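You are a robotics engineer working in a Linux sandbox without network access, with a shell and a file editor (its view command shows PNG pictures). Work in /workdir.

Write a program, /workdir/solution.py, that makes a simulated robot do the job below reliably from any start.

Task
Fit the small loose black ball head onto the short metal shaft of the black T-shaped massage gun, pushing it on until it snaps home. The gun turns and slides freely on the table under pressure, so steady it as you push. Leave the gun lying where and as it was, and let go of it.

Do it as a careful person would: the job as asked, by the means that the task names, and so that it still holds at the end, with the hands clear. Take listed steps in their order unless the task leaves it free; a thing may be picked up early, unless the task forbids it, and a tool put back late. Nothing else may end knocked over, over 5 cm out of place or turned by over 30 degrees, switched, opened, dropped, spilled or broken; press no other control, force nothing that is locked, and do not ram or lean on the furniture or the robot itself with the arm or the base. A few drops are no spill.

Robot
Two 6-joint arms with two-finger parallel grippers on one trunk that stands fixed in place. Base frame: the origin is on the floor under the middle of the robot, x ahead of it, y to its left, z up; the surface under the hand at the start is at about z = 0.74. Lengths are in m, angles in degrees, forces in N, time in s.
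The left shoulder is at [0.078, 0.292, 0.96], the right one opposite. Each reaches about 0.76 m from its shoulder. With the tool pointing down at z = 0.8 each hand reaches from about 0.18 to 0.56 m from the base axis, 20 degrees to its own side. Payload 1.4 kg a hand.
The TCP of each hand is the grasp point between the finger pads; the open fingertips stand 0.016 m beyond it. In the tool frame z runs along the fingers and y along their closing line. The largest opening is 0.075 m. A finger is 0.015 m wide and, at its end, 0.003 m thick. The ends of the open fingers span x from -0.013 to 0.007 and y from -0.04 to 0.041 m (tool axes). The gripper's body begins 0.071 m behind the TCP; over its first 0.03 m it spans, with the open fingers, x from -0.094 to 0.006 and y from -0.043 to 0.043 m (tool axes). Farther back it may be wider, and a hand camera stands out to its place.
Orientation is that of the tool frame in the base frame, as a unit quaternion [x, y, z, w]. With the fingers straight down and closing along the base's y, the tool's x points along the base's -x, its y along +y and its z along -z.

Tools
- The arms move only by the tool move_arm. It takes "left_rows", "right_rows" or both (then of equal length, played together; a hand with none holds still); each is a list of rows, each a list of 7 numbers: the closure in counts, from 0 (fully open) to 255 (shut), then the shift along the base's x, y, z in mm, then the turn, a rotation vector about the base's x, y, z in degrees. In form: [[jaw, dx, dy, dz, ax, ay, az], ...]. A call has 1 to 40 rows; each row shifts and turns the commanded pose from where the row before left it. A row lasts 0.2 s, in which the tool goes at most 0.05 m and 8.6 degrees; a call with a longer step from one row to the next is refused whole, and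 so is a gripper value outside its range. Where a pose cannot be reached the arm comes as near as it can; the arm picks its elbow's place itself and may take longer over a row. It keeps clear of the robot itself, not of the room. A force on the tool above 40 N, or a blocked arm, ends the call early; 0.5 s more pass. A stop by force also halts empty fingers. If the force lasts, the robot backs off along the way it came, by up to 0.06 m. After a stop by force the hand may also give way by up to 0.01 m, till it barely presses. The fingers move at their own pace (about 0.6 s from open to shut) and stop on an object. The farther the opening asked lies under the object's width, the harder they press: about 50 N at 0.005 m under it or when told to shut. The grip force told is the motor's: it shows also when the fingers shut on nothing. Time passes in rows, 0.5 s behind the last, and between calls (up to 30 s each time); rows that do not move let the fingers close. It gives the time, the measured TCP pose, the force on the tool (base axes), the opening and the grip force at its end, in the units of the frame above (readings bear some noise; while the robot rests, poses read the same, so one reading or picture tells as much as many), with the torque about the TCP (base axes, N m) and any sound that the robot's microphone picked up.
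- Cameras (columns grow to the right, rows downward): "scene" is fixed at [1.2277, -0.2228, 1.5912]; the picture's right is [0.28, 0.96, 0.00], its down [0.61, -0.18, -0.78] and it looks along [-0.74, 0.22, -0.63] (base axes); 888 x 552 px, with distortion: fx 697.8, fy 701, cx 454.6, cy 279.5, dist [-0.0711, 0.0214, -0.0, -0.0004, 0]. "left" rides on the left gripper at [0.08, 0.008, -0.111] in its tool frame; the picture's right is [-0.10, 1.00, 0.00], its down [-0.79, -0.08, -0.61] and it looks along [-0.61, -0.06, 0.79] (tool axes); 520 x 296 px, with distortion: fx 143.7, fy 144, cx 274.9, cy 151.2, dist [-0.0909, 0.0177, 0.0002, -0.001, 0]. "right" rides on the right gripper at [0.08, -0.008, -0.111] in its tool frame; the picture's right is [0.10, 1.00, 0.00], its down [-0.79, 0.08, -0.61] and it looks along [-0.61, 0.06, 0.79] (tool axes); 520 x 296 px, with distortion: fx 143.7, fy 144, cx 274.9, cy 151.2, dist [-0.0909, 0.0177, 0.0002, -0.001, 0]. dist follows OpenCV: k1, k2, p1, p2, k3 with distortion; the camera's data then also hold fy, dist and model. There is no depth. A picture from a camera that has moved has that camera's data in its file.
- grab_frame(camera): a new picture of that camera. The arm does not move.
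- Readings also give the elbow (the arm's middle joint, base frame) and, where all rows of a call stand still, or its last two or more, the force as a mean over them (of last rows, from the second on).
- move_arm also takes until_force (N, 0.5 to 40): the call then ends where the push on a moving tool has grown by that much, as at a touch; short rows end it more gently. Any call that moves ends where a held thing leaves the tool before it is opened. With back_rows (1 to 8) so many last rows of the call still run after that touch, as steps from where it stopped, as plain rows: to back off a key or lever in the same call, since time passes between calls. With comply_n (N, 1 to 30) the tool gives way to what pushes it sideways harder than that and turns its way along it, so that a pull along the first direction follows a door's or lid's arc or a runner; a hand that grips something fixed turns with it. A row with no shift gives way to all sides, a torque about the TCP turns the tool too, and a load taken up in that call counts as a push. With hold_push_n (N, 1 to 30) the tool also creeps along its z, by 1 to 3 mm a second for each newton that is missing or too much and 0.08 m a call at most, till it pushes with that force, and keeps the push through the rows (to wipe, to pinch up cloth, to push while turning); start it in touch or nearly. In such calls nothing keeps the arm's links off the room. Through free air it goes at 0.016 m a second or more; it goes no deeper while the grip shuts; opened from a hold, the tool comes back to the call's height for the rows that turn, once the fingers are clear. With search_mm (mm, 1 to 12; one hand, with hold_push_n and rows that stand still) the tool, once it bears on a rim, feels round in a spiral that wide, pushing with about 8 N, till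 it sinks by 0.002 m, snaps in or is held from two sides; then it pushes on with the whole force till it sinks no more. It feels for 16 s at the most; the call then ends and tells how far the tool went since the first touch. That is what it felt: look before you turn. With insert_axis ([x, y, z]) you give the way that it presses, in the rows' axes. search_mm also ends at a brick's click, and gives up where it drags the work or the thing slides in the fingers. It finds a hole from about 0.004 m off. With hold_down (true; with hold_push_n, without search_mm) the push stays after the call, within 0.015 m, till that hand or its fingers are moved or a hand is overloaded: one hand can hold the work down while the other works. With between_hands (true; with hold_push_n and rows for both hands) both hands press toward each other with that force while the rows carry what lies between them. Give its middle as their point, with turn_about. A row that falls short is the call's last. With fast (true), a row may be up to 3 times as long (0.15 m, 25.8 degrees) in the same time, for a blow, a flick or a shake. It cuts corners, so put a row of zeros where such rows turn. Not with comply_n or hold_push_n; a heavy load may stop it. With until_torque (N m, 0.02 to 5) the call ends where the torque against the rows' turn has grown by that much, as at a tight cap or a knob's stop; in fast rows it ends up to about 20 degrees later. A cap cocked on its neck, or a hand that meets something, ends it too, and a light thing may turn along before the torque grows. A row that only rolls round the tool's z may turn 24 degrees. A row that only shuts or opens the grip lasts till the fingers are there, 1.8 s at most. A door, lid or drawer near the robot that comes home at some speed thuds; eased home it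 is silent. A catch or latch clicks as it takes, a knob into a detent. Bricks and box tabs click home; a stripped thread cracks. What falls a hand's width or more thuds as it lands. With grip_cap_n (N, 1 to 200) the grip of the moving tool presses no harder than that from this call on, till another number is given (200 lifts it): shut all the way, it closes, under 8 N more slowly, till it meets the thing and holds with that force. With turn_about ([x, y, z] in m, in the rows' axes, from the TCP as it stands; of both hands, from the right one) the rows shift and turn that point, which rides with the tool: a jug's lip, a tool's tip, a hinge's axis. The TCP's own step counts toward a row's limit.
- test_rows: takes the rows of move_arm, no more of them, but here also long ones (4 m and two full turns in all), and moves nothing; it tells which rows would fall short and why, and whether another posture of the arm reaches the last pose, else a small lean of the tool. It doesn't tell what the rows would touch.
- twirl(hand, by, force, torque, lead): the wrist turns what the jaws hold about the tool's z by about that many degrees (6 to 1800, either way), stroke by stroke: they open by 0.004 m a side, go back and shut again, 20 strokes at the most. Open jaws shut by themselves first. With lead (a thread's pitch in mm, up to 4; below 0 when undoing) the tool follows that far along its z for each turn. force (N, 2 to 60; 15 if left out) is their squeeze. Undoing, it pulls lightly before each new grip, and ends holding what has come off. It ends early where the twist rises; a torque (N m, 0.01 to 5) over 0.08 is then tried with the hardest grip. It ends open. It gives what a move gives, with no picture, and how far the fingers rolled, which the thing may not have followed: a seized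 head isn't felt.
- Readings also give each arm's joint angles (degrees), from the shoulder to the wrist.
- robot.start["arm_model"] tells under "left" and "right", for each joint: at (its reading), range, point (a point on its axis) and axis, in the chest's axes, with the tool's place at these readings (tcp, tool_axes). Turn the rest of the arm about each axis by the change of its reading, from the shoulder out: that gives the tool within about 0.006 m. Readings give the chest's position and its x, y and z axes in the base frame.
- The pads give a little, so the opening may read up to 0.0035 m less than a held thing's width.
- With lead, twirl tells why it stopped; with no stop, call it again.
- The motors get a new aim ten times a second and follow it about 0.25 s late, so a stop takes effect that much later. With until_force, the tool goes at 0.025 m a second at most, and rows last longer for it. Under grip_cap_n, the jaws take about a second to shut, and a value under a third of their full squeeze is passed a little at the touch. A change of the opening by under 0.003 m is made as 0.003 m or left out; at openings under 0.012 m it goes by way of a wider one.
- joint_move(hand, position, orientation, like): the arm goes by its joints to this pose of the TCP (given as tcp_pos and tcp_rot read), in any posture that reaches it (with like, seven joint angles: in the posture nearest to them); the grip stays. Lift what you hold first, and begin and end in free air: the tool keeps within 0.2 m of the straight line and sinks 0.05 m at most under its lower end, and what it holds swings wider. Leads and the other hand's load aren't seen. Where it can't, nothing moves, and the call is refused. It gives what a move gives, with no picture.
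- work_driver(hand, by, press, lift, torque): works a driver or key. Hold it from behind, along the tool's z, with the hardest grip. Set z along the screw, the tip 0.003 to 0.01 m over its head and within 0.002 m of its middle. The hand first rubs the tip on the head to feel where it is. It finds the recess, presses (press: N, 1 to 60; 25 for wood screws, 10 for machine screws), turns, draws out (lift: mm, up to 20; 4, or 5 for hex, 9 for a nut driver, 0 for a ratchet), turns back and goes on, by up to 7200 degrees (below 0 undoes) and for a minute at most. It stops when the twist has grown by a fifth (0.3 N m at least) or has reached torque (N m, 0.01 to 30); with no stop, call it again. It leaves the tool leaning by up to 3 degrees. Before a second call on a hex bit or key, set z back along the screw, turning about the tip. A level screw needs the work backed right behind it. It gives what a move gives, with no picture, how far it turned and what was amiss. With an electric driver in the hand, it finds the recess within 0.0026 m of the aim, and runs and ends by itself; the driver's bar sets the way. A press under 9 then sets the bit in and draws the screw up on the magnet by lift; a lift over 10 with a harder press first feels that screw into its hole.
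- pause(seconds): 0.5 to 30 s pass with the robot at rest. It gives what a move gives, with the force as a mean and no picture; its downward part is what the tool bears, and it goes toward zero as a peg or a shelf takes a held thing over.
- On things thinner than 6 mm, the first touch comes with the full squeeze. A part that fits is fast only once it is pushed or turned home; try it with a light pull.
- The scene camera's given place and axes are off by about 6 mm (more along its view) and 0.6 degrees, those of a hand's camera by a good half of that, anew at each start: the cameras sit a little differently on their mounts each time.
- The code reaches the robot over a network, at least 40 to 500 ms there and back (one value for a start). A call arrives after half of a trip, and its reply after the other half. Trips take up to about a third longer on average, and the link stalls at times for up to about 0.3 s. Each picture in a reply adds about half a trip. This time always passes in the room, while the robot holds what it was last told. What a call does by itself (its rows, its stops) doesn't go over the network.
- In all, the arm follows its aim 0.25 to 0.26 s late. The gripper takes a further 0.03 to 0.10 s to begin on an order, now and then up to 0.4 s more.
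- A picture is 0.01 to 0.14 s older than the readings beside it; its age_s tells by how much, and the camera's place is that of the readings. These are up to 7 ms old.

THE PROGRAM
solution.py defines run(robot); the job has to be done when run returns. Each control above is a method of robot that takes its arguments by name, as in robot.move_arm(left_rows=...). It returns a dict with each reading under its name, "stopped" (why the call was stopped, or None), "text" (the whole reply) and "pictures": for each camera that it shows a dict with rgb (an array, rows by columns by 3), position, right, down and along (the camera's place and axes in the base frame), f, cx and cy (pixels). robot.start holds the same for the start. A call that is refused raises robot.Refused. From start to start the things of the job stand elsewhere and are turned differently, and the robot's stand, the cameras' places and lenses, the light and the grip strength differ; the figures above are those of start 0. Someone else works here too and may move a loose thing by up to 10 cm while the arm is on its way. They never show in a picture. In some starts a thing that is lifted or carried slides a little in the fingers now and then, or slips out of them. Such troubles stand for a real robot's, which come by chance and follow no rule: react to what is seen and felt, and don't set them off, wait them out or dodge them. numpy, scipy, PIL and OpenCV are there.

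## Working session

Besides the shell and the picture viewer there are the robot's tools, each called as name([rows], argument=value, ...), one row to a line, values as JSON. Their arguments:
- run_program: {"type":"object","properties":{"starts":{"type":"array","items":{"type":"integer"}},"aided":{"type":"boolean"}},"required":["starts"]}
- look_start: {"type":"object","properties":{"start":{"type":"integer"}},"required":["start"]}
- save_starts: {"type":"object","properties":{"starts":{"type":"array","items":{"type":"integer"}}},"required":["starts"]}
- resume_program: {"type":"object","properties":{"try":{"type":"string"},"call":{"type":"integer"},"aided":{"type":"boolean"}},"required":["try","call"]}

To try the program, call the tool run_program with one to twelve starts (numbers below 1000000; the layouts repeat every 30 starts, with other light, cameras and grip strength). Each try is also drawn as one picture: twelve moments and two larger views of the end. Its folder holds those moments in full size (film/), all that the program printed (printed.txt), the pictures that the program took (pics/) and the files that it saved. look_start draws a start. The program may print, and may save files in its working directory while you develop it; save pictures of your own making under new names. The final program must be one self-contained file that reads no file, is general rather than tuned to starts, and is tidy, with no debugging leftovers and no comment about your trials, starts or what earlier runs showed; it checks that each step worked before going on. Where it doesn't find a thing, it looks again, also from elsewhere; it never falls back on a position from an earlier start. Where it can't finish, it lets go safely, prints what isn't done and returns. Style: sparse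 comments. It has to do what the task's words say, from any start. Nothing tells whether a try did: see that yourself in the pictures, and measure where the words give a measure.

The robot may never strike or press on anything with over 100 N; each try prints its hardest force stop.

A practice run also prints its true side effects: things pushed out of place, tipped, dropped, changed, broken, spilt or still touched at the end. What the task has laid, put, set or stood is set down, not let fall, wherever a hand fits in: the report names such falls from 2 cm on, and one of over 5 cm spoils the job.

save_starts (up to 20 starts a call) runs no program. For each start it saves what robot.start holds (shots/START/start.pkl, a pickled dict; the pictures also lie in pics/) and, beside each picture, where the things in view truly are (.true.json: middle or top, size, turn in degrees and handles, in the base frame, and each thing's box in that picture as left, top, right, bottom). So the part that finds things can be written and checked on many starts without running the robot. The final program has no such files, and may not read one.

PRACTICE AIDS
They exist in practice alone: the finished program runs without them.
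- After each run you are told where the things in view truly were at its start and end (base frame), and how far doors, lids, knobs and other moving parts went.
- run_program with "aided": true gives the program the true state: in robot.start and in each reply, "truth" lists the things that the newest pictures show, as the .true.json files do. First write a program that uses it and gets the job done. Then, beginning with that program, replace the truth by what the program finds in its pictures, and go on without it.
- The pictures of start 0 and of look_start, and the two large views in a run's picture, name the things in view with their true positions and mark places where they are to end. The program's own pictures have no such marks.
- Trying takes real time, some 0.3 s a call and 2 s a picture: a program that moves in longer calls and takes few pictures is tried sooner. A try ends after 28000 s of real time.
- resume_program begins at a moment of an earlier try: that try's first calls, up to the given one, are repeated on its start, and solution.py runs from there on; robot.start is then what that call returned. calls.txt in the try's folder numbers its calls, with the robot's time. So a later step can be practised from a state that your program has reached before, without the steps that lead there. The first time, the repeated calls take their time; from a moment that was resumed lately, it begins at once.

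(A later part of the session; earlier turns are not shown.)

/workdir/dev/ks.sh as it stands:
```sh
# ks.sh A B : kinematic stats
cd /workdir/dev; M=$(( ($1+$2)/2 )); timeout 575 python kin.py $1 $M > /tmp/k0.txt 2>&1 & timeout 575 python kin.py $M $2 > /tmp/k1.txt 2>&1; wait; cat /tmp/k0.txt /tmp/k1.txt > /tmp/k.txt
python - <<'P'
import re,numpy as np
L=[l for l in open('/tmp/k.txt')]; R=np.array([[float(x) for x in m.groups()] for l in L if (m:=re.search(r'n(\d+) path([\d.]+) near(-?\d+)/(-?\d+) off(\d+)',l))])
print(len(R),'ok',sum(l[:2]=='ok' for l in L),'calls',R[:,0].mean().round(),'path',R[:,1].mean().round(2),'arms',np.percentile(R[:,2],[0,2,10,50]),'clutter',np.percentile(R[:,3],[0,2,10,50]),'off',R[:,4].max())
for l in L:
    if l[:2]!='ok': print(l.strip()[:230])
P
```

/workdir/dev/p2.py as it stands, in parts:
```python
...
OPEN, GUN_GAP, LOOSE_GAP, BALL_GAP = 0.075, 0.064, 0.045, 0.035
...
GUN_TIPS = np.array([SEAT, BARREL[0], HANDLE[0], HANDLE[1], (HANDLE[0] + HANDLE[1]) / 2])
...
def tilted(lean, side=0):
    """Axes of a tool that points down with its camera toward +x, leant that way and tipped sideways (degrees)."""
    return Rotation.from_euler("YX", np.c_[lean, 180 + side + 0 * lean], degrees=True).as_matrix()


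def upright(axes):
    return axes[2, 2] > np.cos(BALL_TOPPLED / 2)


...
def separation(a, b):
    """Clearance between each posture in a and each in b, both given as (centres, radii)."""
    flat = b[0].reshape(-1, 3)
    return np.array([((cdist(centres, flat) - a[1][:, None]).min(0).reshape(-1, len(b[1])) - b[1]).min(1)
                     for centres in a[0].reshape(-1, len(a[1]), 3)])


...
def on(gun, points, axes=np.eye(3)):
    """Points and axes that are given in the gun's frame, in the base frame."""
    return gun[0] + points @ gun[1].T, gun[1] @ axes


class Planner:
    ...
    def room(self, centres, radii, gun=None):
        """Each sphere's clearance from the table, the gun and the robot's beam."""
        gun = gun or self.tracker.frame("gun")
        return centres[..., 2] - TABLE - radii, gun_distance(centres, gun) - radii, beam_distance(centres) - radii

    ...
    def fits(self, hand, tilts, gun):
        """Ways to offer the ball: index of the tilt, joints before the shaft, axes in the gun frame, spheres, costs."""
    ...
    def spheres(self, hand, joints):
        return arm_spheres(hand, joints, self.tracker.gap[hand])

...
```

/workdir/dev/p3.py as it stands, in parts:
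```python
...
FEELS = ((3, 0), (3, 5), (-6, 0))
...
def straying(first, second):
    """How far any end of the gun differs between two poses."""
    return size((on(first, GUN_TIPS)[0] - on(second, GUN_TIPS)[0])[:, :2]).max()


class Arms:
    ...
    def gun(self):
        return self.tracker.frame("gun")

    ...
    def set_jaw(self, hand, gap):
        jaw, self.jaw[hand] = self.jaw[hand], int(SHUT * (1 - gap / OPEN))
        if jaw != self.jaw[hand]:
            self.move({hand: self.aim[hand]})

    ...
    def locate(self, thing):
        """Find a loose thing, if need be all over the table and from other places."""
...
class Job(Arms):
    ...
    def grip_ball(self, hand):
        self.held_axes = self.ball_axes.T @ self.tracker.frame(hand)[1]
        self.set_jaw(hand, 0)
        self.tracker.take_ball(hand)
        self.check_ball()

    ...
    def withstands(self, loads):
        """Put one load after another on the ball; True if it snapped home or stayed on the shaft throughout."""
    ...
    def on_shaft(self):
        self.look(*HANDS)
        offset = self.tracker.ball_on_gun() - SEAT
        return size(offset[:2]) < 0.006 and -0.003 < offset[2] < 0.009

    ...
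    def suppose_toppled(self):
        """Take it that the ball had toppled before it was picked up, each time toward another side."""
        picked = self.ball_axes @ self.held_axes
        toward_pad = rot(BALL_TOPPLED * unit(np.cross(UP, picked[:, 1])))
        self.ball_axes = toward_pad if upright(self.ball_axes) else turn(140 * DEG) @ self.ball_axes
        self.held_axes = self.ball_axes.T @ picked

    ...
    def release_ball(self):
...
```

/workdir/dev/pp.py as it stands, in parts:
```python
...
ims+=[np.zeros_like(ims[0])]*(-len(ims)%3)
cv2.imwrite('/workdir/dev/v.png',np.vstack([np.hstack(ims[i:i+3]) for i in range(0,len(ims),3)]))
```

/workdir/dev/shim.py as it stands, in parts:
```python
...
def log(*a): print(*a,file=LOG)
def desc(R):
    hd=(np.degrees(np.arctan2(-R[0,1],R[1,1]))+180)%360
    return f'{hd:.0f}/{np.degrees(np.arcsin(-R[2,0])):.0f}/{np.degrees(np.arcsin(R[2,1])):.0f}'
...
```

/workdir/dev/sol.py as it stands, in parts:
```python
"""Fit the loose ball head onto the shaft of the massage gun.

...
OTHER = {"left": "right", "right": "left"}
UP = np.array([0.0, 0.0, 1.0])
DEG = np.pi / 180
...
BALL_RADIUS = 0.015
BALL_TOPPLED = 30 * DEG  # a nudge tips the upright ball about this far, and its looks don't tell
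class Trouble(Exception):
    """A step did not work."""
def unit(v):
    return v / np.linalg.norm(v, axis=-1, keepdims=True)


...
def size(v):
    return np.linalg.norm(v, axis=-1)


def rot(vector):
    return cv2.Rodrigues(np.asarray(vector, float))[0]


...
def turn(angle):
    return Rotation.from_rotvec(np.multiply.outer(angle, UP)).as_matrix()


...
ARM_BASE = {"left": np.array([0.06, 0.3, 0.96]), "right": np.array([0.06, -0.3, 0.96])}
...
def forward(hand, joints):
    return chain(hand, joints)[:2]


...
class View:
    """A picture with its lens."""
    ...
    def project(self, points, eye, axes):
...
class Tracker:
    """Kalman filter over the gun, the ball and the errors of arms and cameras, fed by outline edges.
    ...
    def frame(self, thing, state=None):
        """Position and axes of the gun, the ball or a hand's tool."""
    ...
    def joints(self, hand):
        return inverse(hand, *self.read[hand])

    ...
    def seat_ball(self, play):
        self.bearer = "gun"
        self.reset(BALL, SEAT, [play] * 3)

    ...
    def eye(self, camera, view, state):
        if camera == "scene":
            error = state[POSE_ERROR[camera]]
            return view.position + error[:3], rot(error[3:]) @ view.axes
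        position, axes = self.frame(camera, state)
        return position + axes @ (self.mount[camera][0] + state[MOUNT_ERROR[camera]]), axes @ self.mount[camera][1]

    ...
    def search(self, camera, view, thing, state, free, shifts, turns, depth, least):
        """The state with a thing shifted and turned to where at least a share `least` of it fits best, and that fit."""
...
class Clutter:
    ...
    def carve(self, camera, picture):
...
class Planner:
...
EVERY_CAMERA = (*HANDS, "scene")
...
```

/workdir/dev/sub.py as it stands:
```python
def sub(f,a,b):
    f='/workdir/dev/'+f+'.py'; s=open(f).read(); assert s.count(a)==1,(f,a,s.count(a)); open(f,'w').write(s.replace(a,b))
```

```bash
cd /workdir; ls runs/064_start135/pics | grep png | tr '\n' ' ' | cut -c1-900; python - <<'E'
import cv2,numpy as np,pickle,sys
sys.path.insert(0,'dev')
from sol import *
st,EV=pickle.load(open('runs/064_start135/events.pkl','rb')); ims=[]
for name,a,T,n,g in EV:
    if name=='see' and a[0]!='scene' and n in (12,14,18,22,24,52,55,58,112,113,131,133,137,143,343,345,348,351,438,439,441,442,443,444):
        v=View(a[1]); c=np.array(T['ball head']['centre']); p=v.project(c,v.position,v.axes); r=int(1.9*.015/size(c-v.position)*v.focal[0])+6
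        im=cv2.getRectSubPix(v.rgb,(2*r,2*r),tuple(map(float,p))).astype(float); im=np.clip((im-10)*3.5,0,255).astype(np.uint8)
        im=cv2.resize(im[...,::-1],(240,240),interpolation=cv2.INTER_CUBIC); cv2.putText(im,f"{n}{a[0][0]} t{T['ball head']['tilt']}",(3,16),0,.55,(0,0,255),1); ims.append(im)
ims+=[np.zeros_like(ims[0])]*(-len(ims)%5)
cv2.imwrite('dev/v.png',np.vstack([np.hstack(ims[i:i+5]) for i in range(0,len(ims),5)]))
E
grep -l 'fell off' runs/*/log.txt; for f in runs/04[6-9]*/log.txt runs/05[0-2]*/log.txt; do grep -c '^# regrip' $f; done | sort | uniq -c
```

```text
000_left.png 000_right.png 000_scene.png 004_left.png 005_right.png 006_scene.png 007_scene.png 008_scene.png 010_right.png 013_right.png 015_right.png 018_right.png 023_right.png 033_right.png 036_right.png 041_right.png 051_left.png 052_right.png 053_scene.png 054_scene.png 056_right.png 058_right.png 061_right.png 064_right.png 068_right.png 071_right.png 072_scene.png 076_left.png 078_left.png 083_left.png 085_left.png 088_right.png 089_left.png 090_scene.png 092_right.png 096_right.png 097_left.png 098_scene.png 101_right.png 102_left.png 109_right.png 110_left.png 115_right.png 116_left.png 118_right.png 119_left.png 122_right.png 123_left.png 125_right.png 126_left.png 129_left.png 130_right.png 132_left.png 133_right.png 141_scene.png 142_scene.png 143_scene.png 147_right.png 149_right.png 151_right.png 153_right.png 158_right.png 164_right.png 168_right.png 169_scene.png 173_lef
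runs/053_start124/log.txt
runs/064_start135/log.txt
     30 0
      9 1
```

View /workdir/dev/v.png

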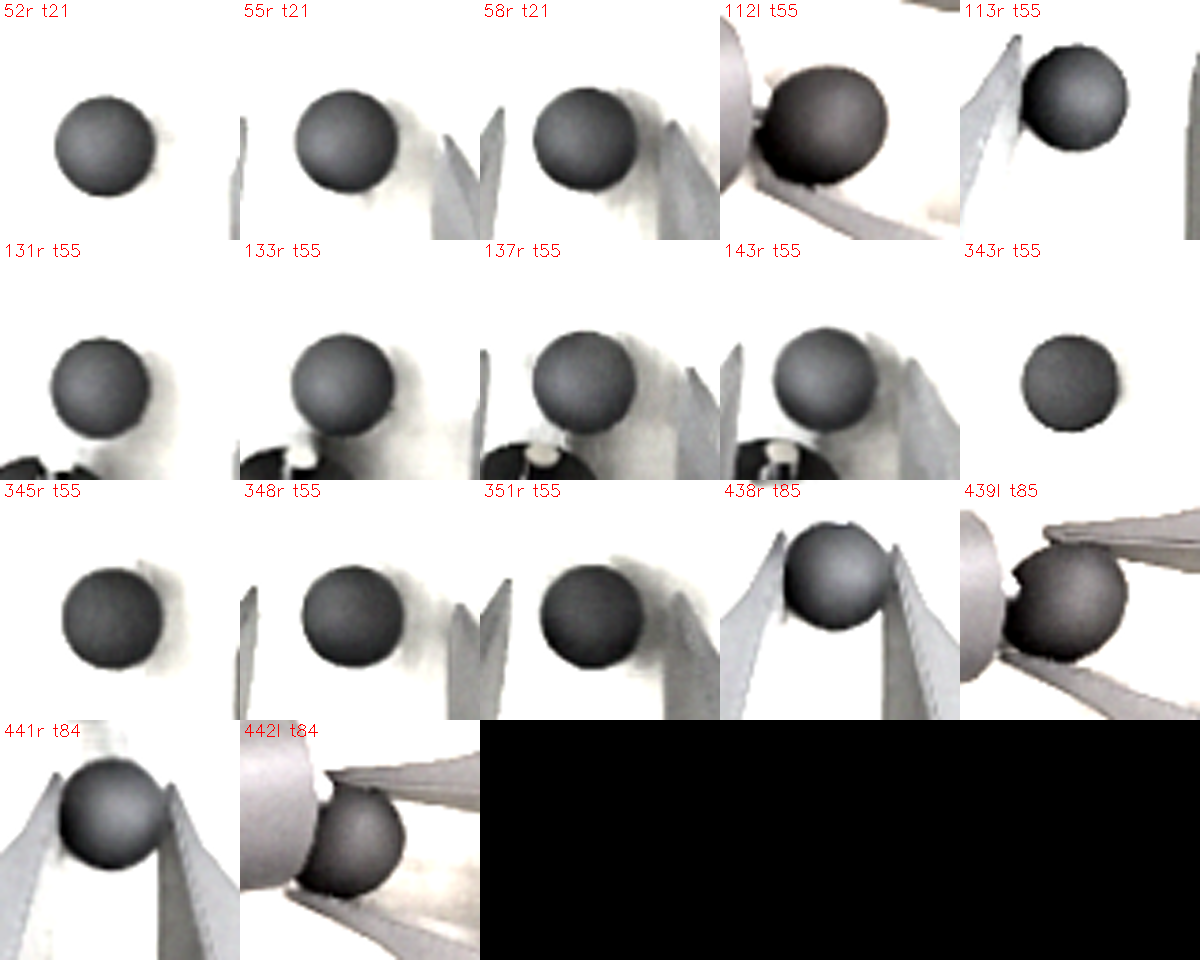

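```bash
cd /workdir; cat > dev/t26.py <<'E'
"""t26.py RUNS: tilt changes of the lying ball against its displacement"""
import sys,re,glob,numpy as np
for f in sorted(g for p in sys.argv[1:] for g in glob.glob(f'/workdir/runs/{p}/log.txt')):
    prev=None
    for l in open(f):
        m=re.search(r'^ +(\d+) .* true\[(.*?)\] t(\d+)',l)
        if not m: continue
        cur=int(m[1]),np.array(m[2].split(),float),int(m[3]),re.findall(r' g([\d.]+)',l)
        if prev and cur[1][2]<-4 and abs(cur[2]-prev[2])>=5 and prev[1][2]<6:
            d=(cur[1]-prev[1])[:2]; print(f.split('/')[-2],cur[0],'z',prev[1][2],'gap',cur[3],'tilt',prev[2],'->',cur[2],'d',d.round(1),'roll',round(np.degrees(np.hypot(*d)/15)))
        prev=cur
E
python dev/t26.py '04*' '05*' '06*' | cut -c1-130; grep -n -B12 -A10 -m1 -E ' t2[0-9] ' runs/052_start118/log.txt | cut -c1-160
```

```text
043_start46 36 z -6.0 gap ['25.1'] tilt 0 -> 6 d [-1.4 -0.3] roll 5
044_start52 17 z -6.0 gap ['53.0'] tilt 0 -> 46 d [-6.8 10.2] roll 47
044_start52 18 z -6.0 gap ['53.0'] tilt 46 -> 69 d [-6.   3.1] roll 26
044_start52 31 z -7.0 gap ['53.0'] tilt 69 -> 109 d [-7.9  8.1] roll 43
044_start52 67 z -7.0 gap ['53.0'] tilt 109 -> 133 d [ 0.2 11. ] roll 42
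046_start103 30 z -6.0 gap ['25.0'] tilt 0 -> 5 d [-0.5 -1.3] roll 5
046_start103 59 z -6.0 gap ['45.0'] tilt 5 -> 47 d [8.6 7.5] roll 44
046_start103 60 z -7.0 gap ['45.0'] tilt 47 -> 27 d [-1.5 -8.5] roll 33
046_start59 23 z -6.0 gap ['40.0'] tilt 0 -> 52 d [11.8  9. ] roll 57
046_start59 168 z -4.0 gap ['27.8'] tilt 36 -> 44 d [ 4.7 -7. ] roll 32
046_start59 371 z -4.0 gap ['27.8'] tilt 37 -> 43 d [ 4.6 -2.9] roll 21
046_start59 464 z -6.0 gap ['27.8'] tilt 49 -> 54 d [-9.1 -5.9] roll 41
046_start59 528 z -7.0 gap ['27.8'] tilt 55 -> 73 d [0.1 5. ] roll 19
046_start59 603 z -6.0 gap ['27.8'] tilt 54 -> 70 d [3. 5.] roll 22
046_start59 638 z -7.0 gap ['27.8'] tilt 70 -> 85 d [9. 2.] roll 35
046_start59 772 z -7.0 gap ['27.8'] tilt 54 -> 72 d [0. 5.] roll 19
046_start59 849 z -6.0 gap ['27.8'] tilt 54 -> 69 d [0. 1.] roll 4
046_start59 878 z -7.0 gap ['27.8'] tilt 70 -> 84 d [3. 1.] roll 12
046_start59 1043 z -7.0 gap ['27.8'] tilt 54 -> 72 d [0. 5.] roll 19
046_start59 1109 z -6.0 gap ['27.8'] tilt 55 -> 70 d [5. 5.] roll 27
046_start59 1136 z -7.0 gap ['27.8'] tilt 69 -> 86 d [ 6.9 -3.3] roll 29
047_start100 34 z -6.0 gap ['29.2'] tilt 2 -> 25 d [-4.5 -2. ] roll 19
047_start100 35 z -6.0 gap ['33.1'] tilt 25 -> 35 d [-0.7 -2.9] roll 11
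047_start100 37 z -7.0 gap ['45.0'] tilt 35 -> 27 d [0.4 1.9] roll 7
047_start101 53 z -6.0 gap ['29.1'] tilt 5 -> 12 d [-0.4  0.9] roll 4
047_start101 55 z -7.0 gap ['45.1'] tilt 15 -> 25 d [4.5 2.1] roll 19
047_start101 152 z -7.0 gap ['29.1'] tilt 27 -> 18 d [-1.3  0.5] roll 5
047_start103 24 z -6.0 gap ['25.0'] tilt 0 -> 5 d [-0.5 -1.3] roll 5
047_start103 38 z -6.0 gap ['29.1'] tilt 4 -> 18 d [4.5 0. ] roll 17
047_start103 39 z -6.0 gap ['33.1'] tilt 18 -> 27 d [ 2.7 -1. ] roll 11
047_start59 40 z -6.0 gap ['29.3'] tilt 7 -> 27 d [ 2.8 -2.2] roll 14
048_start100 36 z -7.0 gap ['45.0'] tilt 27 -> 35 d [-0.5  2.2] roll 9
048_start103 45 z -7.0 gap ['35.1'] tilt 27 -> 17 d [-0.4  3.2] roll 12
048_start103 47 z -7.0 gap ['45.1'] tilt 17 -> 27 d [ 1.3 -2.7] roll 11
049_start103 46 z -7.0 gap ['44.9'] tilt 32 -> 27 d [-1.4  0.4] roll 6
049_start103 47 z -7.0 gap ['45.0'] tilt 27 -> 43 d [-2.9 -7.2] roll 30
049_start103 406 z -1.0 gap ['27.6'] tilt 21 -> 12 d [-1.2 -0.8] roll 6
052_start118 22 z -6.0 gap ['39.9'] tilt 0 -> 21 d [-4.6 -2.1] roll 19
052_start118 137 z -7.0 gap ['27.9'] tilt 25 -> 41 d [ 1.5 -4.9] roll 20
052_start118 285 z -7.0 gap ['27.7'] tilt 26 -> 43 d [ 2.8 -3.3] roll 17
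052_start118 440 z -7.0 gap ['27.7'] tilt 26 -> 43 d [ 0.5 -5. ] roll 19
052_start123 28 z -6.0 gap ['25.5'] tilt 0 -> 7 d [ 0.2 -2. ] roll 8
053_start118 34 z -5.0 gap ['35.3'] tilt 12 -> 38 d [ 2.5 10.7] roll 42
053_start121 31 z -6.0 gap ['35.7'] tilt 14 -> 25 d [2.9 2.1] roll 14
053_start124 43 z -6.0 gap ['35.7'] tilt 12 -> 41 d [ 0.9 -6.4] roll 25
053_start124 450 z -7.0 gap ['74.8'] tilt 56 -> 47 d [ 3.1 -2.3] roll 15
053_start124 680 z 2.0 gap ['36.8', '27.5'] tilt 51 -> 57 d [28.3 11. ] roll 116
053_start124 894 z 2.0 gap ['27.5'] tilt 17 -> 22 d [0.8 4. ] roll 16
053_start124 912 z -5.0 gap ['36.5', '27.5'] tilt 24 -> 30 d [17.3  4.5] roll 68
053_start124 934 z 3.0 gap ['36.5', '27.5'] tilt 22 -> 27 d [16.5  5.7] roll 67
064_start135 40 z -7.0 gap ['35.0'] tilt 30 -> 21 d [-2.5  1.7] roll 12
064_start135 111 z 2.0 gap ['44.5'] tilt 11 -> 55 d [ 5.3 -9.9] roll 43
20-   10  26.4 move r6 p[ 417.4 -109.   793. ] F[-0.  -0.3  2.1] g75.0 true[ 111.7 -155.2   -6. ] t0 
21-L  11 right hs c1 b100/100 r100/100 est[ 112.7 -154.4   -3.3] true[ 111.7 -155.2   -6. ] tilt0/1 dg[-4. -0. -0.]-0.2 db[-3.5 -0.3 -0.1]
22-   12  28.8 move r5 p[ 413.9 -109.2  771.8] F[-2.1 -0.2  2.5] g75.0 true[ 111.7 -155.2   -6. ] t0 
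23-   13  30.3 move r4 p[ 416.8 -108.6  772.2] F[-0.3 -0.2  1.1] g75.0 true[ 111.7 -155.2   -6. ] t0 
24-L  14 right ss c1 g13/21 b100/100 r100/100 est[ 112.7 -154.4   -3.3] true[ 111.7 -155.2   -6. ] tilt0/1 dg[-3.8 -0.1  0. ]-0.2 db[-3.2 -0.4 -0.1]
25-   15  32.1 move r1 p[ 416.  -108.7  772. ] F[-3.2 -0.3  1.8] g52.9 true[ 111.7 -155.2   -6. ] t0 
26-   16  33.6 move r4 p[ 420.4 -108.5  769.3] F[ 0.  -1.1  0.8] g52.9 true[ 111.7 -155.2   -6. ] t0 
27-   17  35.1 move r4 p[ 419.3 -108.2  767.6] F[ 1.3 -0.7  1.3] g52.9 true[ 111.7 -155.2   -6. ] t0 
28-   18  36.7 move r4 p[ 418.4 -109.2  766.4] F[ 0.7 -0.2  1.9] g52.9 true[ 111.7 -155.2   -6. ] t0 
29-L  19 right hs c0 b100/100 est[ 112.7 -154.4   -3.3] true[ 111.7 -155.2   -6. ] tilt0/1 dg[-3.8 -0.1  0. ]-0.2 db[-3.3 -0.4 -0.1]
30-   20  38.5 move r1 p[ 418.4 -109.6  765.6] F[ 0.1 -0.7  0.8] g39.9 true[ 111.7 -155.2   -6. ] t0 
31-   21  40.0 move r4 p[ 417.9 -109.6  763.4] F[-0.1 -0.8  1. ] g39.9 true[ 111.7 -155.2   -6. ] t0 
32:   22  41.5 move r4 p[ 414.3 -110.2  759.3] F[-3.7  0.1  1.8] g39.9 true[ 107.1 -157.3   -7. ] t21 
33-   23  43.0 move r4 p[ 417.1 -109.6  761.4] F[-3.3  0.3  1.3] g39.9 true[ 106.1 -157.    -7. ] t25 
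34-   24  44.5 move r4 p[ 416.8 -109.7  761.5] F[-2.9  0.3  0.3] g39.9 true[ 106.1 -157.    -7. ] t25 
35-   25  46.1 move r4 p[ 417.1 -109.6  761.8] F[-1.9  0.   0.6] g39.9 true[ 106.1 -157.    -7. ] t25 
36-   26  47.6 move r4 p[ 419.  -109.2  763.9] F[-2.2  0.7  0.4] g39.9 true[ 106.1 -157.    -7. ] t25 
37-   27  49.1 move r4 p[ 419.3 -109.8  764.3] F[-3.2  0.1  1.3] g39.9 true[ 106.1 -157.    -7. ] t25 
38-   28  50.6 move r4 p[ 419.4 -109.8  764.3] F[ 1.2  0.5 -0.1] g39.9 true[ 106.1 -157.    -7. ] t25 
39-L  29 right hs c11 b83/83 est[ 112.7 -154.4   -3.3] true[ 106.1 -157.    -7. ] tilt25/1 dg[-4.3  0.4 -0. ]-0.3 db[-0.8 -4.8  0.9]
40-   30  52.8 move r4 p[ 418.4 -107.2  763.8] F[ 0.8 -0.5  0.3] g39.9 true[ 106.1 -157.    -7. ] t25 
41-   31  54.4 move r4 p[ 413.9 -105.8  761.7] F[-0.2 -0.5  0.6] g39.9 true[ 106.1 -157.    -7. ] t25 
42-   32  55.9 move r4 p[ 414.3 -106.8  761.8] F[-1.8 -0.1  1.1] g39.9 true[ 106.1 -157.    -7. ] t25 
```

```bash
cd /workdir/dev; cat > t27.py <<'E'
"""t27.py RUN N : tracker state after call N"""
import sys,pickle,os,numpy as np
os.environ['OMP_NUM_THREADS']='1'
from sol import *
from t24 import desc
np.set_printoptions(precision=0,suppress=True,linewidth=250)
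def load(run,N):
    st,EV=pickle.load(open(f'/workdir/runs/{run}/events.pkl','rb')); k=Tracker(st); n=0
    for name,a,T,c,g in EV[1:]:
        if c>N: break
        if name in('see','follow'): k.gripped=set(g)
        getattr(k,name)(*a)
        if name=='see':
            n+=1
            if n==3:
                P=Planner(k)
                for cam in EVERY_CAMERA: P.clutter.carve(cam,st['pictures'][cam])
            elif 3<n<7: P.clutter.carve(*a)
    return k,P
E
grep -B14 -m1 'trouble in fit' ../runs/064_start163/log.txt | cut -c1-120; grep -E '^# (plan|close_in|step)|^ +[0-9]+ .* [lr][1-9][0-9] ' ../runs/064_start163/log.txt | sed -n 8,18p | cut -c1-120
```

```text
# plan 1.83 carrier left hold [-60. -45.] 90/-30/0 pick 249/14/0  0.8s
# close_in right gun [ 0.  0.  6.] [ 2.5  1.5  2.5]
  102 136.4 move l23 p[ 419.7  236.3  904.8] F[ 2.9  0.5 -0.8] g24.9 true[-175.9  -24.7  141. ] t28 
  103 142.6 move r28 p[ 346.3  137.9  829.5] F[-2.1 -7.1  0.6] g75.0 true[-175.9  -24.7  141. ] t28 
L 104 right sh c10 g96/100 r98/100 est[-176.5  -22.2  138.4] true[-175.9  -24.7  141. ] tilt28/1 dg[-1.1  1.   0.9]0.8 d
  105 145.0 move r6 p[ 352.6  136.1  806.6] F[-0.1  1.6  1.4] g75.0 true[-175.9  -24.7  141. ] t28 
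L 106 right sh c1 g92/100 r93/100 est[-176.5  -22.3  138.4] true[-175.9  -24.7  141. ] tilt28/1 dg[-1.2  1.   0.9]0.8 db
  107 146.3 move r1 p[ 352.5  135.3  805.3] F[-1.2 -2.7  1.1] g64.0 true[-175.9  -24.7  141. ] t28 
  108 148.1 move r6 p[ 353.1  136.   777.3] F[-0.2  1.6  0.8] g64.0 true[-175.9  -24.7  141. ] t28 
L 109 right sh c1 g78/89 est[-176.5  -22.3  138.5] true[-175.9  -24.7  141. ] tilt28/1 dg[-1.5  0.9  0.8]0.8 db[-3.3  2.
  110 149.5 move r1 p[ 352.8  135.3  775.3] F[-0.9 -1.9  1.2] g36.5 true[-176.8  -25.1  141. ] t28 
L 111 right sh c0 g55/59 est[-176.4  -22.6  138.4] true[-176.8  -25.1  141. ] tilt28/1 dg[-1.9  1.   1. ]0.6 db[-3.4  1.
# slide_gun 0.012
# fit_ball
## trouble in fit_ball there is no way for the ball to the shaft
# plan 1.83 carrier left hold [-60. -45.] 90/-30/0 pick 249/14/0  0.8s
# close_in right gun [ 0.  0.  6.] [ 2.5  1.5  2.5]
  102 136.4 move l23 p[ 419.7  236.3  904.8] F[ 2.9  0.5 -0.8] g24.9 true[-175.9  -24.7  141. ] t28 
  103 142.6 move r28 p[ 346.3  137.9  829.5] F[-2.1 -7.1  0.6] g75.0 true[-175.9  -24.7  141. ] t28 
# step_aside left
# step_aside left
# step_aside right
# plan 3.21 carrier left hold [-60. -45.] 90/-30/0 pick 249/14/0  1.3s
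# close_in right gun [ 0.  0.  6.] [ 2.5  1.5  2.5]
# step_aside left
# step_aside left
```

```bash
cd /workdir/dev; cat > /tmp/t4.py <<'E'
from t27 import *
k,P=load('064_start163',111); gun=k.frame('gun'); print(k.joints('left')/DEG,k.joints('right')/DEG)
held=turn(249*DEG)@tilted(14)[0]; print(desc(held))
other=k.joints('right'); _,goals,axes,sp,c=P.fits('left',held[None],gun); ap=separation(P.spheres('right',other),sp)[0]
for i in np.argsort(c)[:8]:
    print(desc(axes[i]),f'{c[i]:.2f} {ap[i]*1000:.0f}',goals[i]/DEG,forward('left',goals[i])[0]*1000,P.way('left',k.joints('left'),goals[i],other)[0])
i=c.argmin(); path=np.linspace(k.joints('left'),goals[i],12); S=P.spheres('left',path)
print(separation(P.spheres('right',other),S)[0]*1000,[v.min(1)*1000 for v in P.room(*S)])
E
PYTHONPATH=.:$PYTHONPATH python /tmp/t4.py; python - <<'E'
import cv2,glob
f=sorted(glob.glob('/workdir/runs/064_start163/film/*.png')); print(f)
cv2.imwrite('/workdir/dev/v.png',cv2.imread(f[8]))
E
```

```text
[  3.  22.  85.  61. -43.  92.] [ 70.  79.  20.  70. -31. -81.]
249/14/0
183/14/0 0.01 -23 [-45.  33.  85.  41. -13.  66.] [341.  19. 816.] inf
177/14/0 0.01 -13 [-45.  34.  84.  43. -13.  73.] [341.  19. 816.] inf
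189/14/0 0.05 -32 [-45.  33.  86.  40. -12.  60.] [341.  19. 816.] inf
171/14/0 0.05 -2 [-45.  34.  84.  45. -14.  79.] [342.  18. 816.] inf
195/14/0 0.12 -34 [-45.  33.  86.  38. -11.  54.] [340.  19. 816.] inf
165/14/0 0.12 10 [-45.  34.  83.  46. -14.  85.] [342.  18. 816.] inf
201/14/0 0.23 -35 [-45.  32.  87.  37. -10.  48.] [340.  19. 816.] inf
159/14/0 0.23 21 [-45.  35.  83.  48. -14.  91.] [342.  18. 816.] inf
[ 81.  60.  38.  15.  -5. -23. -24. -34. -16.  -7. -14. -23.] [array([153., 143., 133., 123., 114., 105.,  97.,  89.,  81.,  74.,  67.,  61.]), array([130., 112.,  96.,  83.,  73.,  65.,  56.,  48.,  40.,  34.,  40.,  54.]), array([111., 111., 110., 110., 109., 109., 108., 107., 106., 106., 105., 104.])]
['/workdir/runs/064_start163/film/00_0s.png', '/workdir/runs/064_start163/film/01_11s.png', '/workdir/runs/064_start163/film/02_29s.png', '/workdir/runs/064_start163/film/03_53s.png', '/workdir/runs/064_start163/film/04_78s.png', '/workdir/runs/064_start163/film/05_85s.png', '/workdir/runs/064_start163/film/06_111s.png', '/workdir/runs/064_start163/film/07_129s.png', '/workdir/runs/064_start163/film/08_156s.png', '/workdir/runs/064_start163/film/09_178s.png', '/workdir/runs/064_start163/film/10_200s.png', '/workdir/runs/064_start163/film/11_218s.png']
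```

View /workdir/dev/v.png

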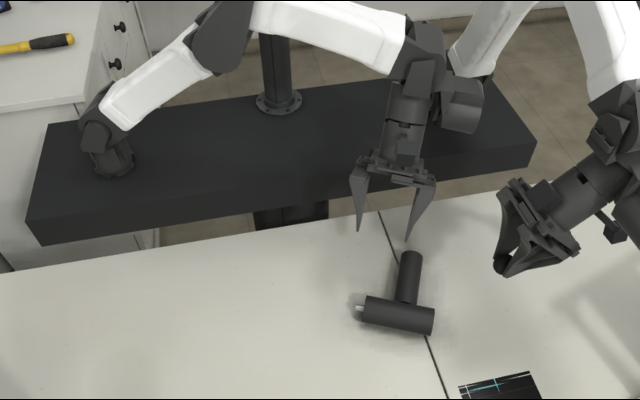

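```bash
cd /workdir/dev; cat > /tmp/e.py <<'E'
from sub import sub
sub('p2','''        return index, raised, axes, spheres, cost + (skew''','''        cost += 3 * min(np.sign(ARM_BASE[hand][1]) * gun[1][1, 0], 0) ** 2  # the arms would have to cross
        return index, raised, axes, spheres, cost + (skew''')
sub('p3','''def straying(first, second):
    """How far any end of the gun differs between two poses."""
    return size((on(first, GUN_TIPS)[0] - on(second, GUN_TIPS)[0])[:, :2]).max()


''','')
sub('p2','''class Planner:''','''def straying(first, second):
    """How far any end of the gun differs between two poses."""
    return size((on(first, GUN_TIPS)[0] - on(second, GUN_TIPS)[0])[:, :2]).max()


class Planner:''')
sub('p2','''against other costs
''','''against other costs
        self.dead_ends = []  # poses of the gun in which the ball could not be brought to it
''')
sub('p2','''        return sorted(places, key=lambda place: place[0])''','''        places = [(cost + sum(straying(place, end) < 0.03 for end in self.dead_ends), place) for cost, place in places]
        return sorted(places, key=lambda place: place[0])''')
sub('p2','"place": place if detour else None,','"place": None if place is lying else place,')
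sub('p2','''        hand = self.tracker.carrier
        other = self.tracker.joints(OTHER[hand])
        _, goals, axes, spheres, costs = self.fits(hand, held[None], self.tracker.frame("gun"))''','''        hand, gun = self.tracker.carrier, self.tracker.frame("gun")
        other = self.tracker.joints(OTHER[hand])
        _, goals, axes, spheres, costs = self.fits(hand, held[None], gun)''')
sub('p2','''        raise Trouble("there is no way for the ball''','''        self.dead_ends.append(gun)
        raise Trouble("there is no way for the ball''')
sub('p3','FEELS = ((3, 0), (3, 5), (-6, 0))','FEELS = ((3, 0), (3, 5), (-6, 0), (0, 5))')
E
PYTHONPATH=. python /tmp/e.py; cat p1.py p2.py p3.py > sol.py; bash ks.sh 0 360; grep -n -B22 'fell off' ../runs/053_start124/log.txt | grep -v '^[0-9]*-L' | cut -c1-170 | head -24
```

```text
360 ok 355 calls 66.0 path 2.01 arms [12. 21. 28. 41.] clutter [ 8.   17.18 31.9  69.  ] off 5.0
** 189 n84 path2.2 near39/28 off0 p1.7r gun[ 43 -23] H2.6r T:fit_ball/approach:there is no way for the ball t H3.2rs 2s
** 198 n124 path3.6 near40/94 off2 p2.5ls gun[68  2] Hinf  pinf  down pinf  p2.6ls H1.8l 8s
** 284 n83 path1.9 near40/70 off0 p0.9r gun[60 11] H2.4r T:fit_ball/approach:there is no way for the ball t H3.1rs 2s
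** 318 n128 path3.7 near47/97 off0 p2.6ls gun[50 45] Hinf  pinf  down pinf  p3.0ls H1.9l 6s
** 348 n128 path3.7 near37/95 off0 p2.5ls gun[69 34] Hinf  pinf  down pinf  p3.2ls H2.1l 5s
554-# press 3 0
555-  435 645.1 move l5 p[ 368.   161.2  768.3] F[ 1.6  1.   4.6] g36.5 r5 p[ 432.5   81.   774.7] F[ 5.4 -1.6  1.1] g27.3 true[28. -4.  2.] t59 
558-# press 3 5
559-  438 649.0 move l7 p[ 367.6  161.2  768. ] F[ 1.2  0.6  7.6] g36.5 r7 p[ 431.7   80.7  773.2] F[ 1.  -4.3  5.2] g27.3 true[28. -4.  2.] t59 
562-# press -6 0
563-  441 652.8 move l6 p[ 368.1  164.5  767.6] F[ 0.2 -1.4  7.7] g36.5 r6 p[ 434.6   76.6  773.1] F[ 4.3  4.4  0.9] g27.3 true[28. -4.  2.] t59 
566-# press 0 0
567-  444 656.6 move l6 p[ 368.   162.1  768.6] F[-0.3  1.5  1.5] g36.5 r6 p[ 432.1   80.   774.2] F[ 2.5 -0.7  1.4] g27.3 true[28. -4.  2.] t59 
568-# regrip_ball
569-  445 658.0 move r1 p[ 426.    79.9  770.8] F[ 2.4 -0.4  1.2] g45.2 true[26. 20. -7.] t56 
574:## trouble in regrip_ball the ball fell off the shaft
575:## trouble in fit_ball the ball fell off the shaft
```

```bash
cd /workdir; python - <<'E'
import glob,re,numpy as np,collections
D=collections.defaultdict(list)
for f in sorted(glob.glob('runs/04[6-9]*/log.txt')+glob.glob('runs/0[56]*/log.txt')):
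    L=open(f).read().split('\n')
    for i,l in enumerate(L):
        if l.startswith('# press') and i+3<len(L) and L[i+3].startswith('L '):
            m=re.search(r'est\[(.*?)\] true\[(.*?)\] tilt(\d+)',L[i+3]); e,t=(np.array(x.split(),float) for x in m.groups()[:2])
            if np.hypot(t[0]-28.2,t[1])<1.3 and t[2]>-1 and int(m[3])<16: D[l[8:]].append((np.hypot(e[0]-28,e[1]),e[2]))
for k,v in D.items(): v=np.array(v); print(k,len(v),np.sort(v[:,0])[-5:].round(1),v[:,1].min(),v[:,1].max())
E
```

```text
3 0 14 [0.6 0.7 0.7 0.8 0.9] 1.6 4.8
3 5 14 [0.5 0.6 0.8 0.9 1. ] 0.3 4.5
-6 0 9 [0.9 0.9 1.4 1.7 8.5] 2.2 5.7
4 5 12 [0.4 0.5 0.5 0.6 2.9] 0.0 4.9
7 11 12 [0.4 0.5 0.5 0.5 3.5] -0.7 4.9
7 17 4 [0.1 0.1 0.3 0.4] 1.2 5.2
```

```bash
cd /workdir/dev; cat > /tmp/e.py <<'E'
from sub import sub
sub('p1','BALL_TOPPLED = 30 * DEG','BALL_TOPPLED = 28 * DEG')
sub('p3','''        self.held_axes = None  # axes of the carrier at which the ball is upright
''','''        self.ball_left = None  # where the fingers last let go of it
        self.tip = np.eye(3)  # the part of its tilt that is only supposed
        self.held_axes = None  # axes of the carrier at which the ball is upright
''')
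sub('p3','''                self.locate(thing)
            plan =''','''                self.locate(thing)
            self.follow_roll()
            plan =''')
sub('p3','''    def has_ball(self):''','''    def loosen_ball(self, gap):
        hand = self.tracker.carrier
        self.ball_left, self.ball_axes = self.tracker.frame("ball")[0], self.tracker.frame(hand)[1] @ self.held_axes.T
        self.set_jaw(hand, gap)

    def follow_roll(self):
        """A ball that lies a little way from where it was let go has rolled there."""
        if self.ball_left is not None:
            way, self.ball_left = np.cross(UP, self.tracker.frame("ball")[0] - self.ball_left), None
            if 0.002 < size(way) < 0.035:
                self.ball_axes = rot(way / BALL_RADIUS) @ self.ball_axes

    def has_ball(self):''')
sub('p3','''    def on_shaft(self):''','''    def on_shaft(self, slack=0.006):''')
sub('p3','size(offset[:2]) < 0.006 and','size(offset[:2]) < slack and')
sub('p3','''            if self.withstands(FEELS):
''','''            if self.withstands(FEELS) and (self.snapped or self.on_shaft(0.003)):
''')
sub('p3','''    def suppose_toppled(self):
        """Take it that the ball had toppled before it was picked up, each time toward another side."""
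        picked = self.ball_axes @ self.held_axes
        toward_pad = rot(BALL_TOPPLED * unit(np.cross(UP, picked[:, 1])))
        self.ball_axes = toward_pad if upright(self.ball_axes) else turn(140 * DEG) @ self.ball_axes
        self.held_axes = self.ball_axes.T @ picked
''','''    def suppose_toppled(self):
        """Take it that the ball had tipped unnoticed before it was picked up, after each miss toward another side."""
        lay, held = self.ball_axes @ self.tip.T, self.tip @ self.held_axes
        about = turn((self.misses - 2) * 140 * DEG) @ unit(np.cross(UP, held[:, 1]))
        self.tip = rot(about * BALL_TOPPLED * (1 if upright(lay) else 0.55))
        self.ball_axes, self.held_axes = lay @ self.tip, self.tip.T @ held
''')
sub('p3','''        self.set_jaw(hand, LOOSE_GAP)
        self.tracker.seat_ball(0.003)
''','''        self.loosen_ball(LOOSE_GAP)
        self.tracker.seat_ball(0.003)
''')
sub('p3','''        self.ball_axes = np.eye(3)
        self.grip_ball(hand)
''','''        self.ball_axes, self.tip, self.misses = np.eye(3), np.eye(3), 0
        self.grip_ball(hand)
''')
sub('p3','''            self.set_jaw(hand, LOOSE_GAP)
            self.tracker.seat_ball(0.001)''','''            self.loosen_ball(LOOSE_GAP)
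            self.tracker.seat_ball(0.001)''')
sub('p3','''            self.set_jaw(hand, BALL_GAP)
            self.set_jaw(hand, OPEN)''','''            self.loosen_ball(BALL_GAP)
            self.set_jaw(hand, OPEN)''')
sub('p3','''        self.ball_axes = ball_axes
        self.release_ball()''','''        self.release_ball()''')
E
PYTHONPATH=. python /tmp/e.py; cat p1.py p2.py p3.py > sol.py; cat >> shim.py <<'E'
_fr=Job.follow_roll
def fr(s):
    l=s.ball_left; _fr(s); b=S['truth'].get('ball head')
    if l is not None: log('# roll',(s.tracker.frame('ball')[0]-l)*1000,'believed tilt',round(np.degrees(np.arccos(s.ball_axes[2,2]))),'true',b and b['tilt'])
Job.follow_roll=fr
E
sed -i 's/(plan|suppose|/(plan|roll|draw|suppose|/' /tmp/f.sh; timeout 300 python kin.py -l 198 189 13 43 | cut -c1-200
```

```text
** 198 n124 path3.6 near40/94 off2 p2.5ls gun[68  2] Hinf  pinf  down pinf  p2.6ls H1.8l 5s
** 189 n84 path2.2 near39/28 off0 p1.7r gun[ 43 -23] H2.6r T:fit_ball/approach:there is no way for the ball t H3.2rs 2s
ok 13 n67 path1.7 near24/51 off0 p3.3rs H3.3rs 3s
ok 43 n61 path1.7 near33/102 off0 p3.5rs gun[ 69 -30] H3.3r 3s
```

run_program(starts=[135,163,138,160], aided=true)

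```text
start 135: the program ran to its end; ended at 129 s after 107 calls; force stops 0; side effects: none; picture: runs/065_start135/film.png
truly, at the start (base frame, m): massage gun middle [0.331, 0.058, 0.76], turned -55.0 degrees; ball head middle [0.37, -0.06, 0.755], turned -90.0 degrees; mate cup middle [0.558, -0.217, 0.788], turned -90.0 degrees; flask cup middle [0.558, -0.315, 0.972], turned -70.0 degrees; flat side panel middle [0.615, 0.269, 0.74], its own corners [[0.508, 0.327, 0.74], [0.507, 0.215, 0.74], [0.721, 0.211, 0.74], [0.723, 0.323, 0.74]], 100% lying open; vacuum flask middle [0.558, -0.315, 0.857], turned -70.0 degrees; phone middle [0.647, -0.07, 0.79], turned -130.0 degrees; flat side panel middle [0.676, 0.261, 0.741], its own corners [[0.572, 0.323, 0.741], [0.565, 0.212, 0.741], [0.78, 0.199, 0.74], [0.787, 0.31, 0.74]], 100% lying open; inner tier steel tube middle [0.567, 0.552, 0.951], turned -164.0 degrees; panel sleeve middle [0.566, 0.556, 0.951], turned -164.0 degrees; inner tier side panel middle [0.566, 0.556, 0.85], its own corners [[0.55, 0.61, 0.758], [0.582, 0.502, 0.758], [0.582, 0.502, 0.942], [0.55, 0.61, 0.942]], 5% lying open; pen middle [0.55, -0.41, 0.745], turned -30.0 degrees; carton lid middle [0.733, -0.138, 0.795], turned to -0.0 degrees (shut 0.0, open 170.0)
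truly, at the end (base frame, m): massage gun middle [0.332, 0.058, 0.76], turned -55.0 degrees; ball head middle [0.413, 0.024, 0.761], turned -92.0 degrees; phone middle [0.647, -0.07, 0.79], turned -130.0 degrees; mate cup middle [0.558, -0.217, 0.788], turned -90.0 degrees; vacuum flask middle [0.558, -0.315, 0.857], turned -70.0 degrees; carton lid middle [0.733, -0.138, 0.795], turned to -0.0 degrees (shut 0.0, open 170.0); green carton middle [0.733, -0.138, 0.767], turned -129.0 degrees; loose steel tube middle [0.729, 0.054, 0.745], turned -90.0 degrees; loose steel tube middle [0.741, 0.028, 0.745], turned -92.0 degrees; flat side panel middle [0.615, 0.269, 0.74], its own corners [[0.508, 0.327, 0.74], [0.507, 0.215, 0.74], [0.721, 0.211, 0.74], [0.723, 0.323, 0.74]], 100% lying open; loose steel tube middle [0.775, 0.008, 0.745], turned -92.0 degrees; loose steel tube middle [0.77, 0.04, 0.745], turned -92.0 degrees; black case middle [0.695, -0.316, 0.767], turned -130.0 degrees; instruction leaflet middle [0.796, -0.236, 0.794], its own corners [[0.831, -0.109, 0.804], [0.678, -0.294, 0.806], [0.763, -0.363, 0.8], [0.913, -0.177, 0.779]], 100% lying open; pen middle [0.55, -0.41, 0.745], turned -30.0 degrees; flat side panel middle [0.676, 0.261, 0.741], its own corners [[0.572, 0.323, 0.741], [0.565, 0.212, 0.741], [0.78, 0.199, 0.74], [0.787, 0.31, 0.74]], 100% lying open
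truly, parts that move: carton lid turns from 0 (shut) to 170 (open) degrees: -0 at the start, -0 to -0 on the way, -0 at the end

start 163: the program ran to its end; ended at 185 s after 162 calls; force stops 0; side effects: none; picture: runs/065_start163/film.png
truly, at the start (base frame, m): massage gun middle [0.343, 0.124, 0.76], turned -116.0 degrees; ball head middle [0.37, -0.11, 0.755], turned -90.0 degrees; flat side panel middle [0.615, 0.219, 0.74], its own corners [[0.509, 0.277, 0.74], [0.507, 0.165, 0.74], [0.722, 0.161, 0.74], [0.724, 0.273, 0.74]], 100% lying open; mate cup middle [0.558, -0.267, 0.788], turned -90.0 degrees; inner tier steel tube middle [0.567, 0.502, 0.951], turned -164.0 degrees; panel sleeve middle [0.566, 0.506, 0.951], turned -164.0 degrees; inner tier side panel middle [0.566, 0.506, 0.85], its own corners [[0.55, 0.56, 0.758], [0.582, 0.452, 0.758], [0.582, 0.452, 0.942], [0.55, 0.56, 0.942]], 5% lying open; phone middle [0.647, -0.12, 0.79], turned -130.0 degrees; flat side panel middle [0.676, 0.211, 0.741], its own corners [[0.572, 0.273, 0.741], [0.565, 0.162, 0.741], [0.78, 0.148, 0.74], [0.787, 0.26, 0.74]], 100% lying open; flask cup middle [0.558, -0.365, 0.972], turned -70.0 degrees; vacuum flask middle [0.558, -0.365, 0.857], turned -70.0 degrees; panel sleeve middle [0.566, 0.506, 0.748], turned -164.0 degrees; carton lid middle [0.733, -0.188, 0.795], turned to -0.0 degrees (shut 0.0, open 170.0)
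truly, at the end (base frame, m): massage gun middle [0.345, 0.125, 0.76], turned -117.0 degrees; ball head middle [0.353, 0.037, 0.761], turned -113.0 degrees; flat side panel middle [0.615, 0.219, 0.74], its own corners [[0.509, 0.277, 0.74], [0.507, 0.165, 0.74], [0.722, 0.161, 0.74], [0.724, 0.273, 0.74]], 100% lying open; mate cup middle [0.558, -0.267, 0.788], turned -90.0 degrees; phone middle [0.647, -0.12, 0.79], turned -130.0 degrees; flat side panel middle [0.676, 0.211, 0.741], its own corners [[0.572, 0.273, 0.741], [0.565, 0.162, 0.741], [0.78, 0.148, 0.74], [0.787, 0.26, 0.74]], 100% lying open; vacuum flask middle [0.558, -0.365, 0.857], turned -70.0 degrees; loose steel tube middle [0.729, 0.003, 0.745], turned -90.0 degrees; loose steel tube middle [0.741, -0.022, 0.745], turned -92.0 degrees; carton lid middle [0.733, -0.188, 0.795], turned to -0.0 degrees (shut 0.0, open 170.0); green carton middle [0.733, -0.188, 0.767], turned -130.0 degrees; flask cup middle [0.558, -0.365, 0.972], turned -70.0 degrees; loose steel tube middle [0.77, -0.01, 0.745], turned -92.0 degrees; loose steel tube middle [0.775, -0.042, 0.745], turned -92.0 degrees; black case middle [0.695, -0.366, 0.767], turned -130.0 degrees
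truly, parts that move: carton lid turns from 0 (shut) to 170 (open) degrees: -0 at the start, -0 to -0 on the way, -0 at the end

start 138: the program ran to its end; ended at 284 s after 183 calls; force stops 0; side effects: none; picture: runs/065_start138/film.png
truly, at the start (base frame, m): massage gun middle [0.547, 0.091, 0.76], turned 128.0 degrees; ball head middle [0.47, -0.06, 0.755], turned -90.0 degrees; flask cup middle [0.658, -0.315, 0.972], turned -70.0 degrees; mate cup middle [0.658, -0.217, 0.788], turned -90.0 degrees; flat side panel middle [0.715, 0.269, 0.74], its own corners [[0.608, 0.327, 0.74], [0.607, 0.215, 0.74], [0.821, 0.211, 0.74], [0.823, 0.323, 0.74]], 100% lying open; vacuum flask middle [0.658, -0.315, 0.857], turned -70.0 degrees
truly, at the end (base frame, m): massage gun middle [0.549, 0.09, 0.76], turned 128.0 degrees; ball head middle [0.466, 0.12, 0.761], turned -169.0 degrees; flat side panel middle [0.715, 0.269, 0.74], its own corners [[0.608, 0.327, 0.74], [0.607, 0.215, 0.74], [0.821, 0.211, 0.74], [0.823, 0.323, 0.74]], 100% lying open; phone middle [0.747, -0.07, 0.79], turned -130.0 degrees; flat side panel middle [0.776, 0.261, 0.741], its own corners [[0.672, 0.323, 0.741], [0.665, 0.212, 0.741], [0.88, 0.199, 0.74], [0.887, 0.31, 0.74]], 100% lying open; mate cup middle [0.658, -0.217, 0.788], turned -90.0 degrees; loose steel tube middle [0.829, 0.054, 0.745], turned -90.0 degrees; loose steel tube middle [0.841, 0.028, 0.745], turned -92.0 degrees; inner tier side panel middle [0.666, 0.556, 0.85], its own corners [[0.65, 0.61, 0.758], [0.682, 0.502, 0.758], [0.682, 0.502, 0.942], [0.65, 0.61, 0.942]], 5% lying open; panel sleeve middle [0.666, 0.556, 0.748], turned -164.0 degrees; carton lid middle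 [0.833, -0.138, 0.795], turned to -0.0 degrees (shut 0.0, open 170.0); vacuum flask middle [0.658, -0.315, 0.857], turned -70.0 degrees; loose steel tube middle [0.87, 0.04, 0.745], turned -92.0 degrees; flask cup middle [0.658, -0.315, 0.972], turned -70.0 degrees; green carton middle [0.833, -0.138, 0.767], turned -129.0 degrees; loose steel tube middle [0.875, 0.008, 0.745], turned -92.0 degrees
truly, parts that move: carton lid turns from 0 (shut) to 170 (open) degrees: -0 at the start, -0 to -0 on the way, -0 at the end

start 160: the program ran to its end; ended at 196 s after 160 calls; force stops 0; side effects: none; picture: runs/065_start160/film.png
truly, at the start (base frame, m): massage gun middle [0.412, 0.183, 0.76], turned 13.0 degrees; ball head middle [0.37, -0.06, 0.755], turned -90.0 degrees; mate cup middle [0.558, -0.217, 0.788], turned -90.0 degrees; flask cup middle [0.558, -0.315, 0.972], turned -70.0 degrees; flat side panel middle [0.615, 0.269, 0.74], its own corners [[0.509, 0.327, 0.74], [0.507, 0.215, 0.74], [0.722, 0.211, 0.74], [0.724, 0.323, 0.74]], 100% lying open; panel sleeve middle [0.566, 0.556, 0.951], turned -164.0 degrees; vacuum flask middle [0.558, -0.315, 0.857], turned -70.0 degrees; phone middle [0.647, -0.07, 0.79], turned -130.0 degrees; inner tier side panel middle [0.566, 0.556, 0.85], its own corners [[0.55, 0.61, 0.758], [0.582, 0.502, 0.758], [0.582, 0.502, 0.942], [0.55, 0.61, 0.942]], 5% lying open; flat side panel middle [0.676, 0.261, 0.741], its own corners [[0.572, 0.323, 0.741], [0.565, 0.212, 0.741], [0.78, 0.198, 0.74], [0.787, 0.31, 0.74]], 100% lying open
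truly, at the end (base frame, m): massage gun middle [0.413, 0.186, 0.76], turned 13.0 degrees; ball head middle [0.476, 0.248, 0.761], turned -134.0 degrees; inner tier side panel middle [0.566, 0.556, 0.85], its own corners [[0.55, 0.61, 0.758], [0.582, 0.502, 0.758], [0.582, 0.502, 0.942], [0.55, 0.61, 0.942]], 5% lying open; inner tier steel tube middle [0.567, 0.552, 0.748], turned -164.0 degrees; panel sleeve middle [0.566, 0.556, 0.748], turned -164.0 degrees; flat side panel middle [0.615, 0.269, 0.74], its own corners [[0.509, 0.327, 0.74], [0.507, 0.215, 0.74], [0.722, 0.211, 0.74], [0.724, 0.323, 0.74]], 100% lying open; panel sleeve middle [0.566, 0.556, 0.951], turned -164.0 degrees; flat side panel middle [0.676, 0.261, 0.741], its own corners [[0.572, 0.323, 0.741], [0.565, 0.212, 0.741], [0.78, 0.198, 0.74], [0.787, 0.31, 0.74]], 100% lying open; middle tier steel tube middle [0.519, 0.717, 0.748], turned -164.0 degrees; middle tier side panel middle [0.518, 0.721, 0.85], its own corners [[0.502, 0.775, 0.758], [0.534, 0.667, 0.758], [0.534, 0.667, 0.942], [0.502, 0.775, 0.942]], 6% lying open; panel sleeve middle [0.518, 0.721, 0.748], turned -164.0 degrees; phone middle [0.647, -0.07, 0.79], turned -130.0 degrees; loose steel tube middle [0.729, 0.053, 0.745], turned -90.0 degrees
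truly, parts that move: carton lid turns from 0 (shut) to 170 (open) degrees: -0 at the start, -0 to -0 on the way, -0 at the end
```

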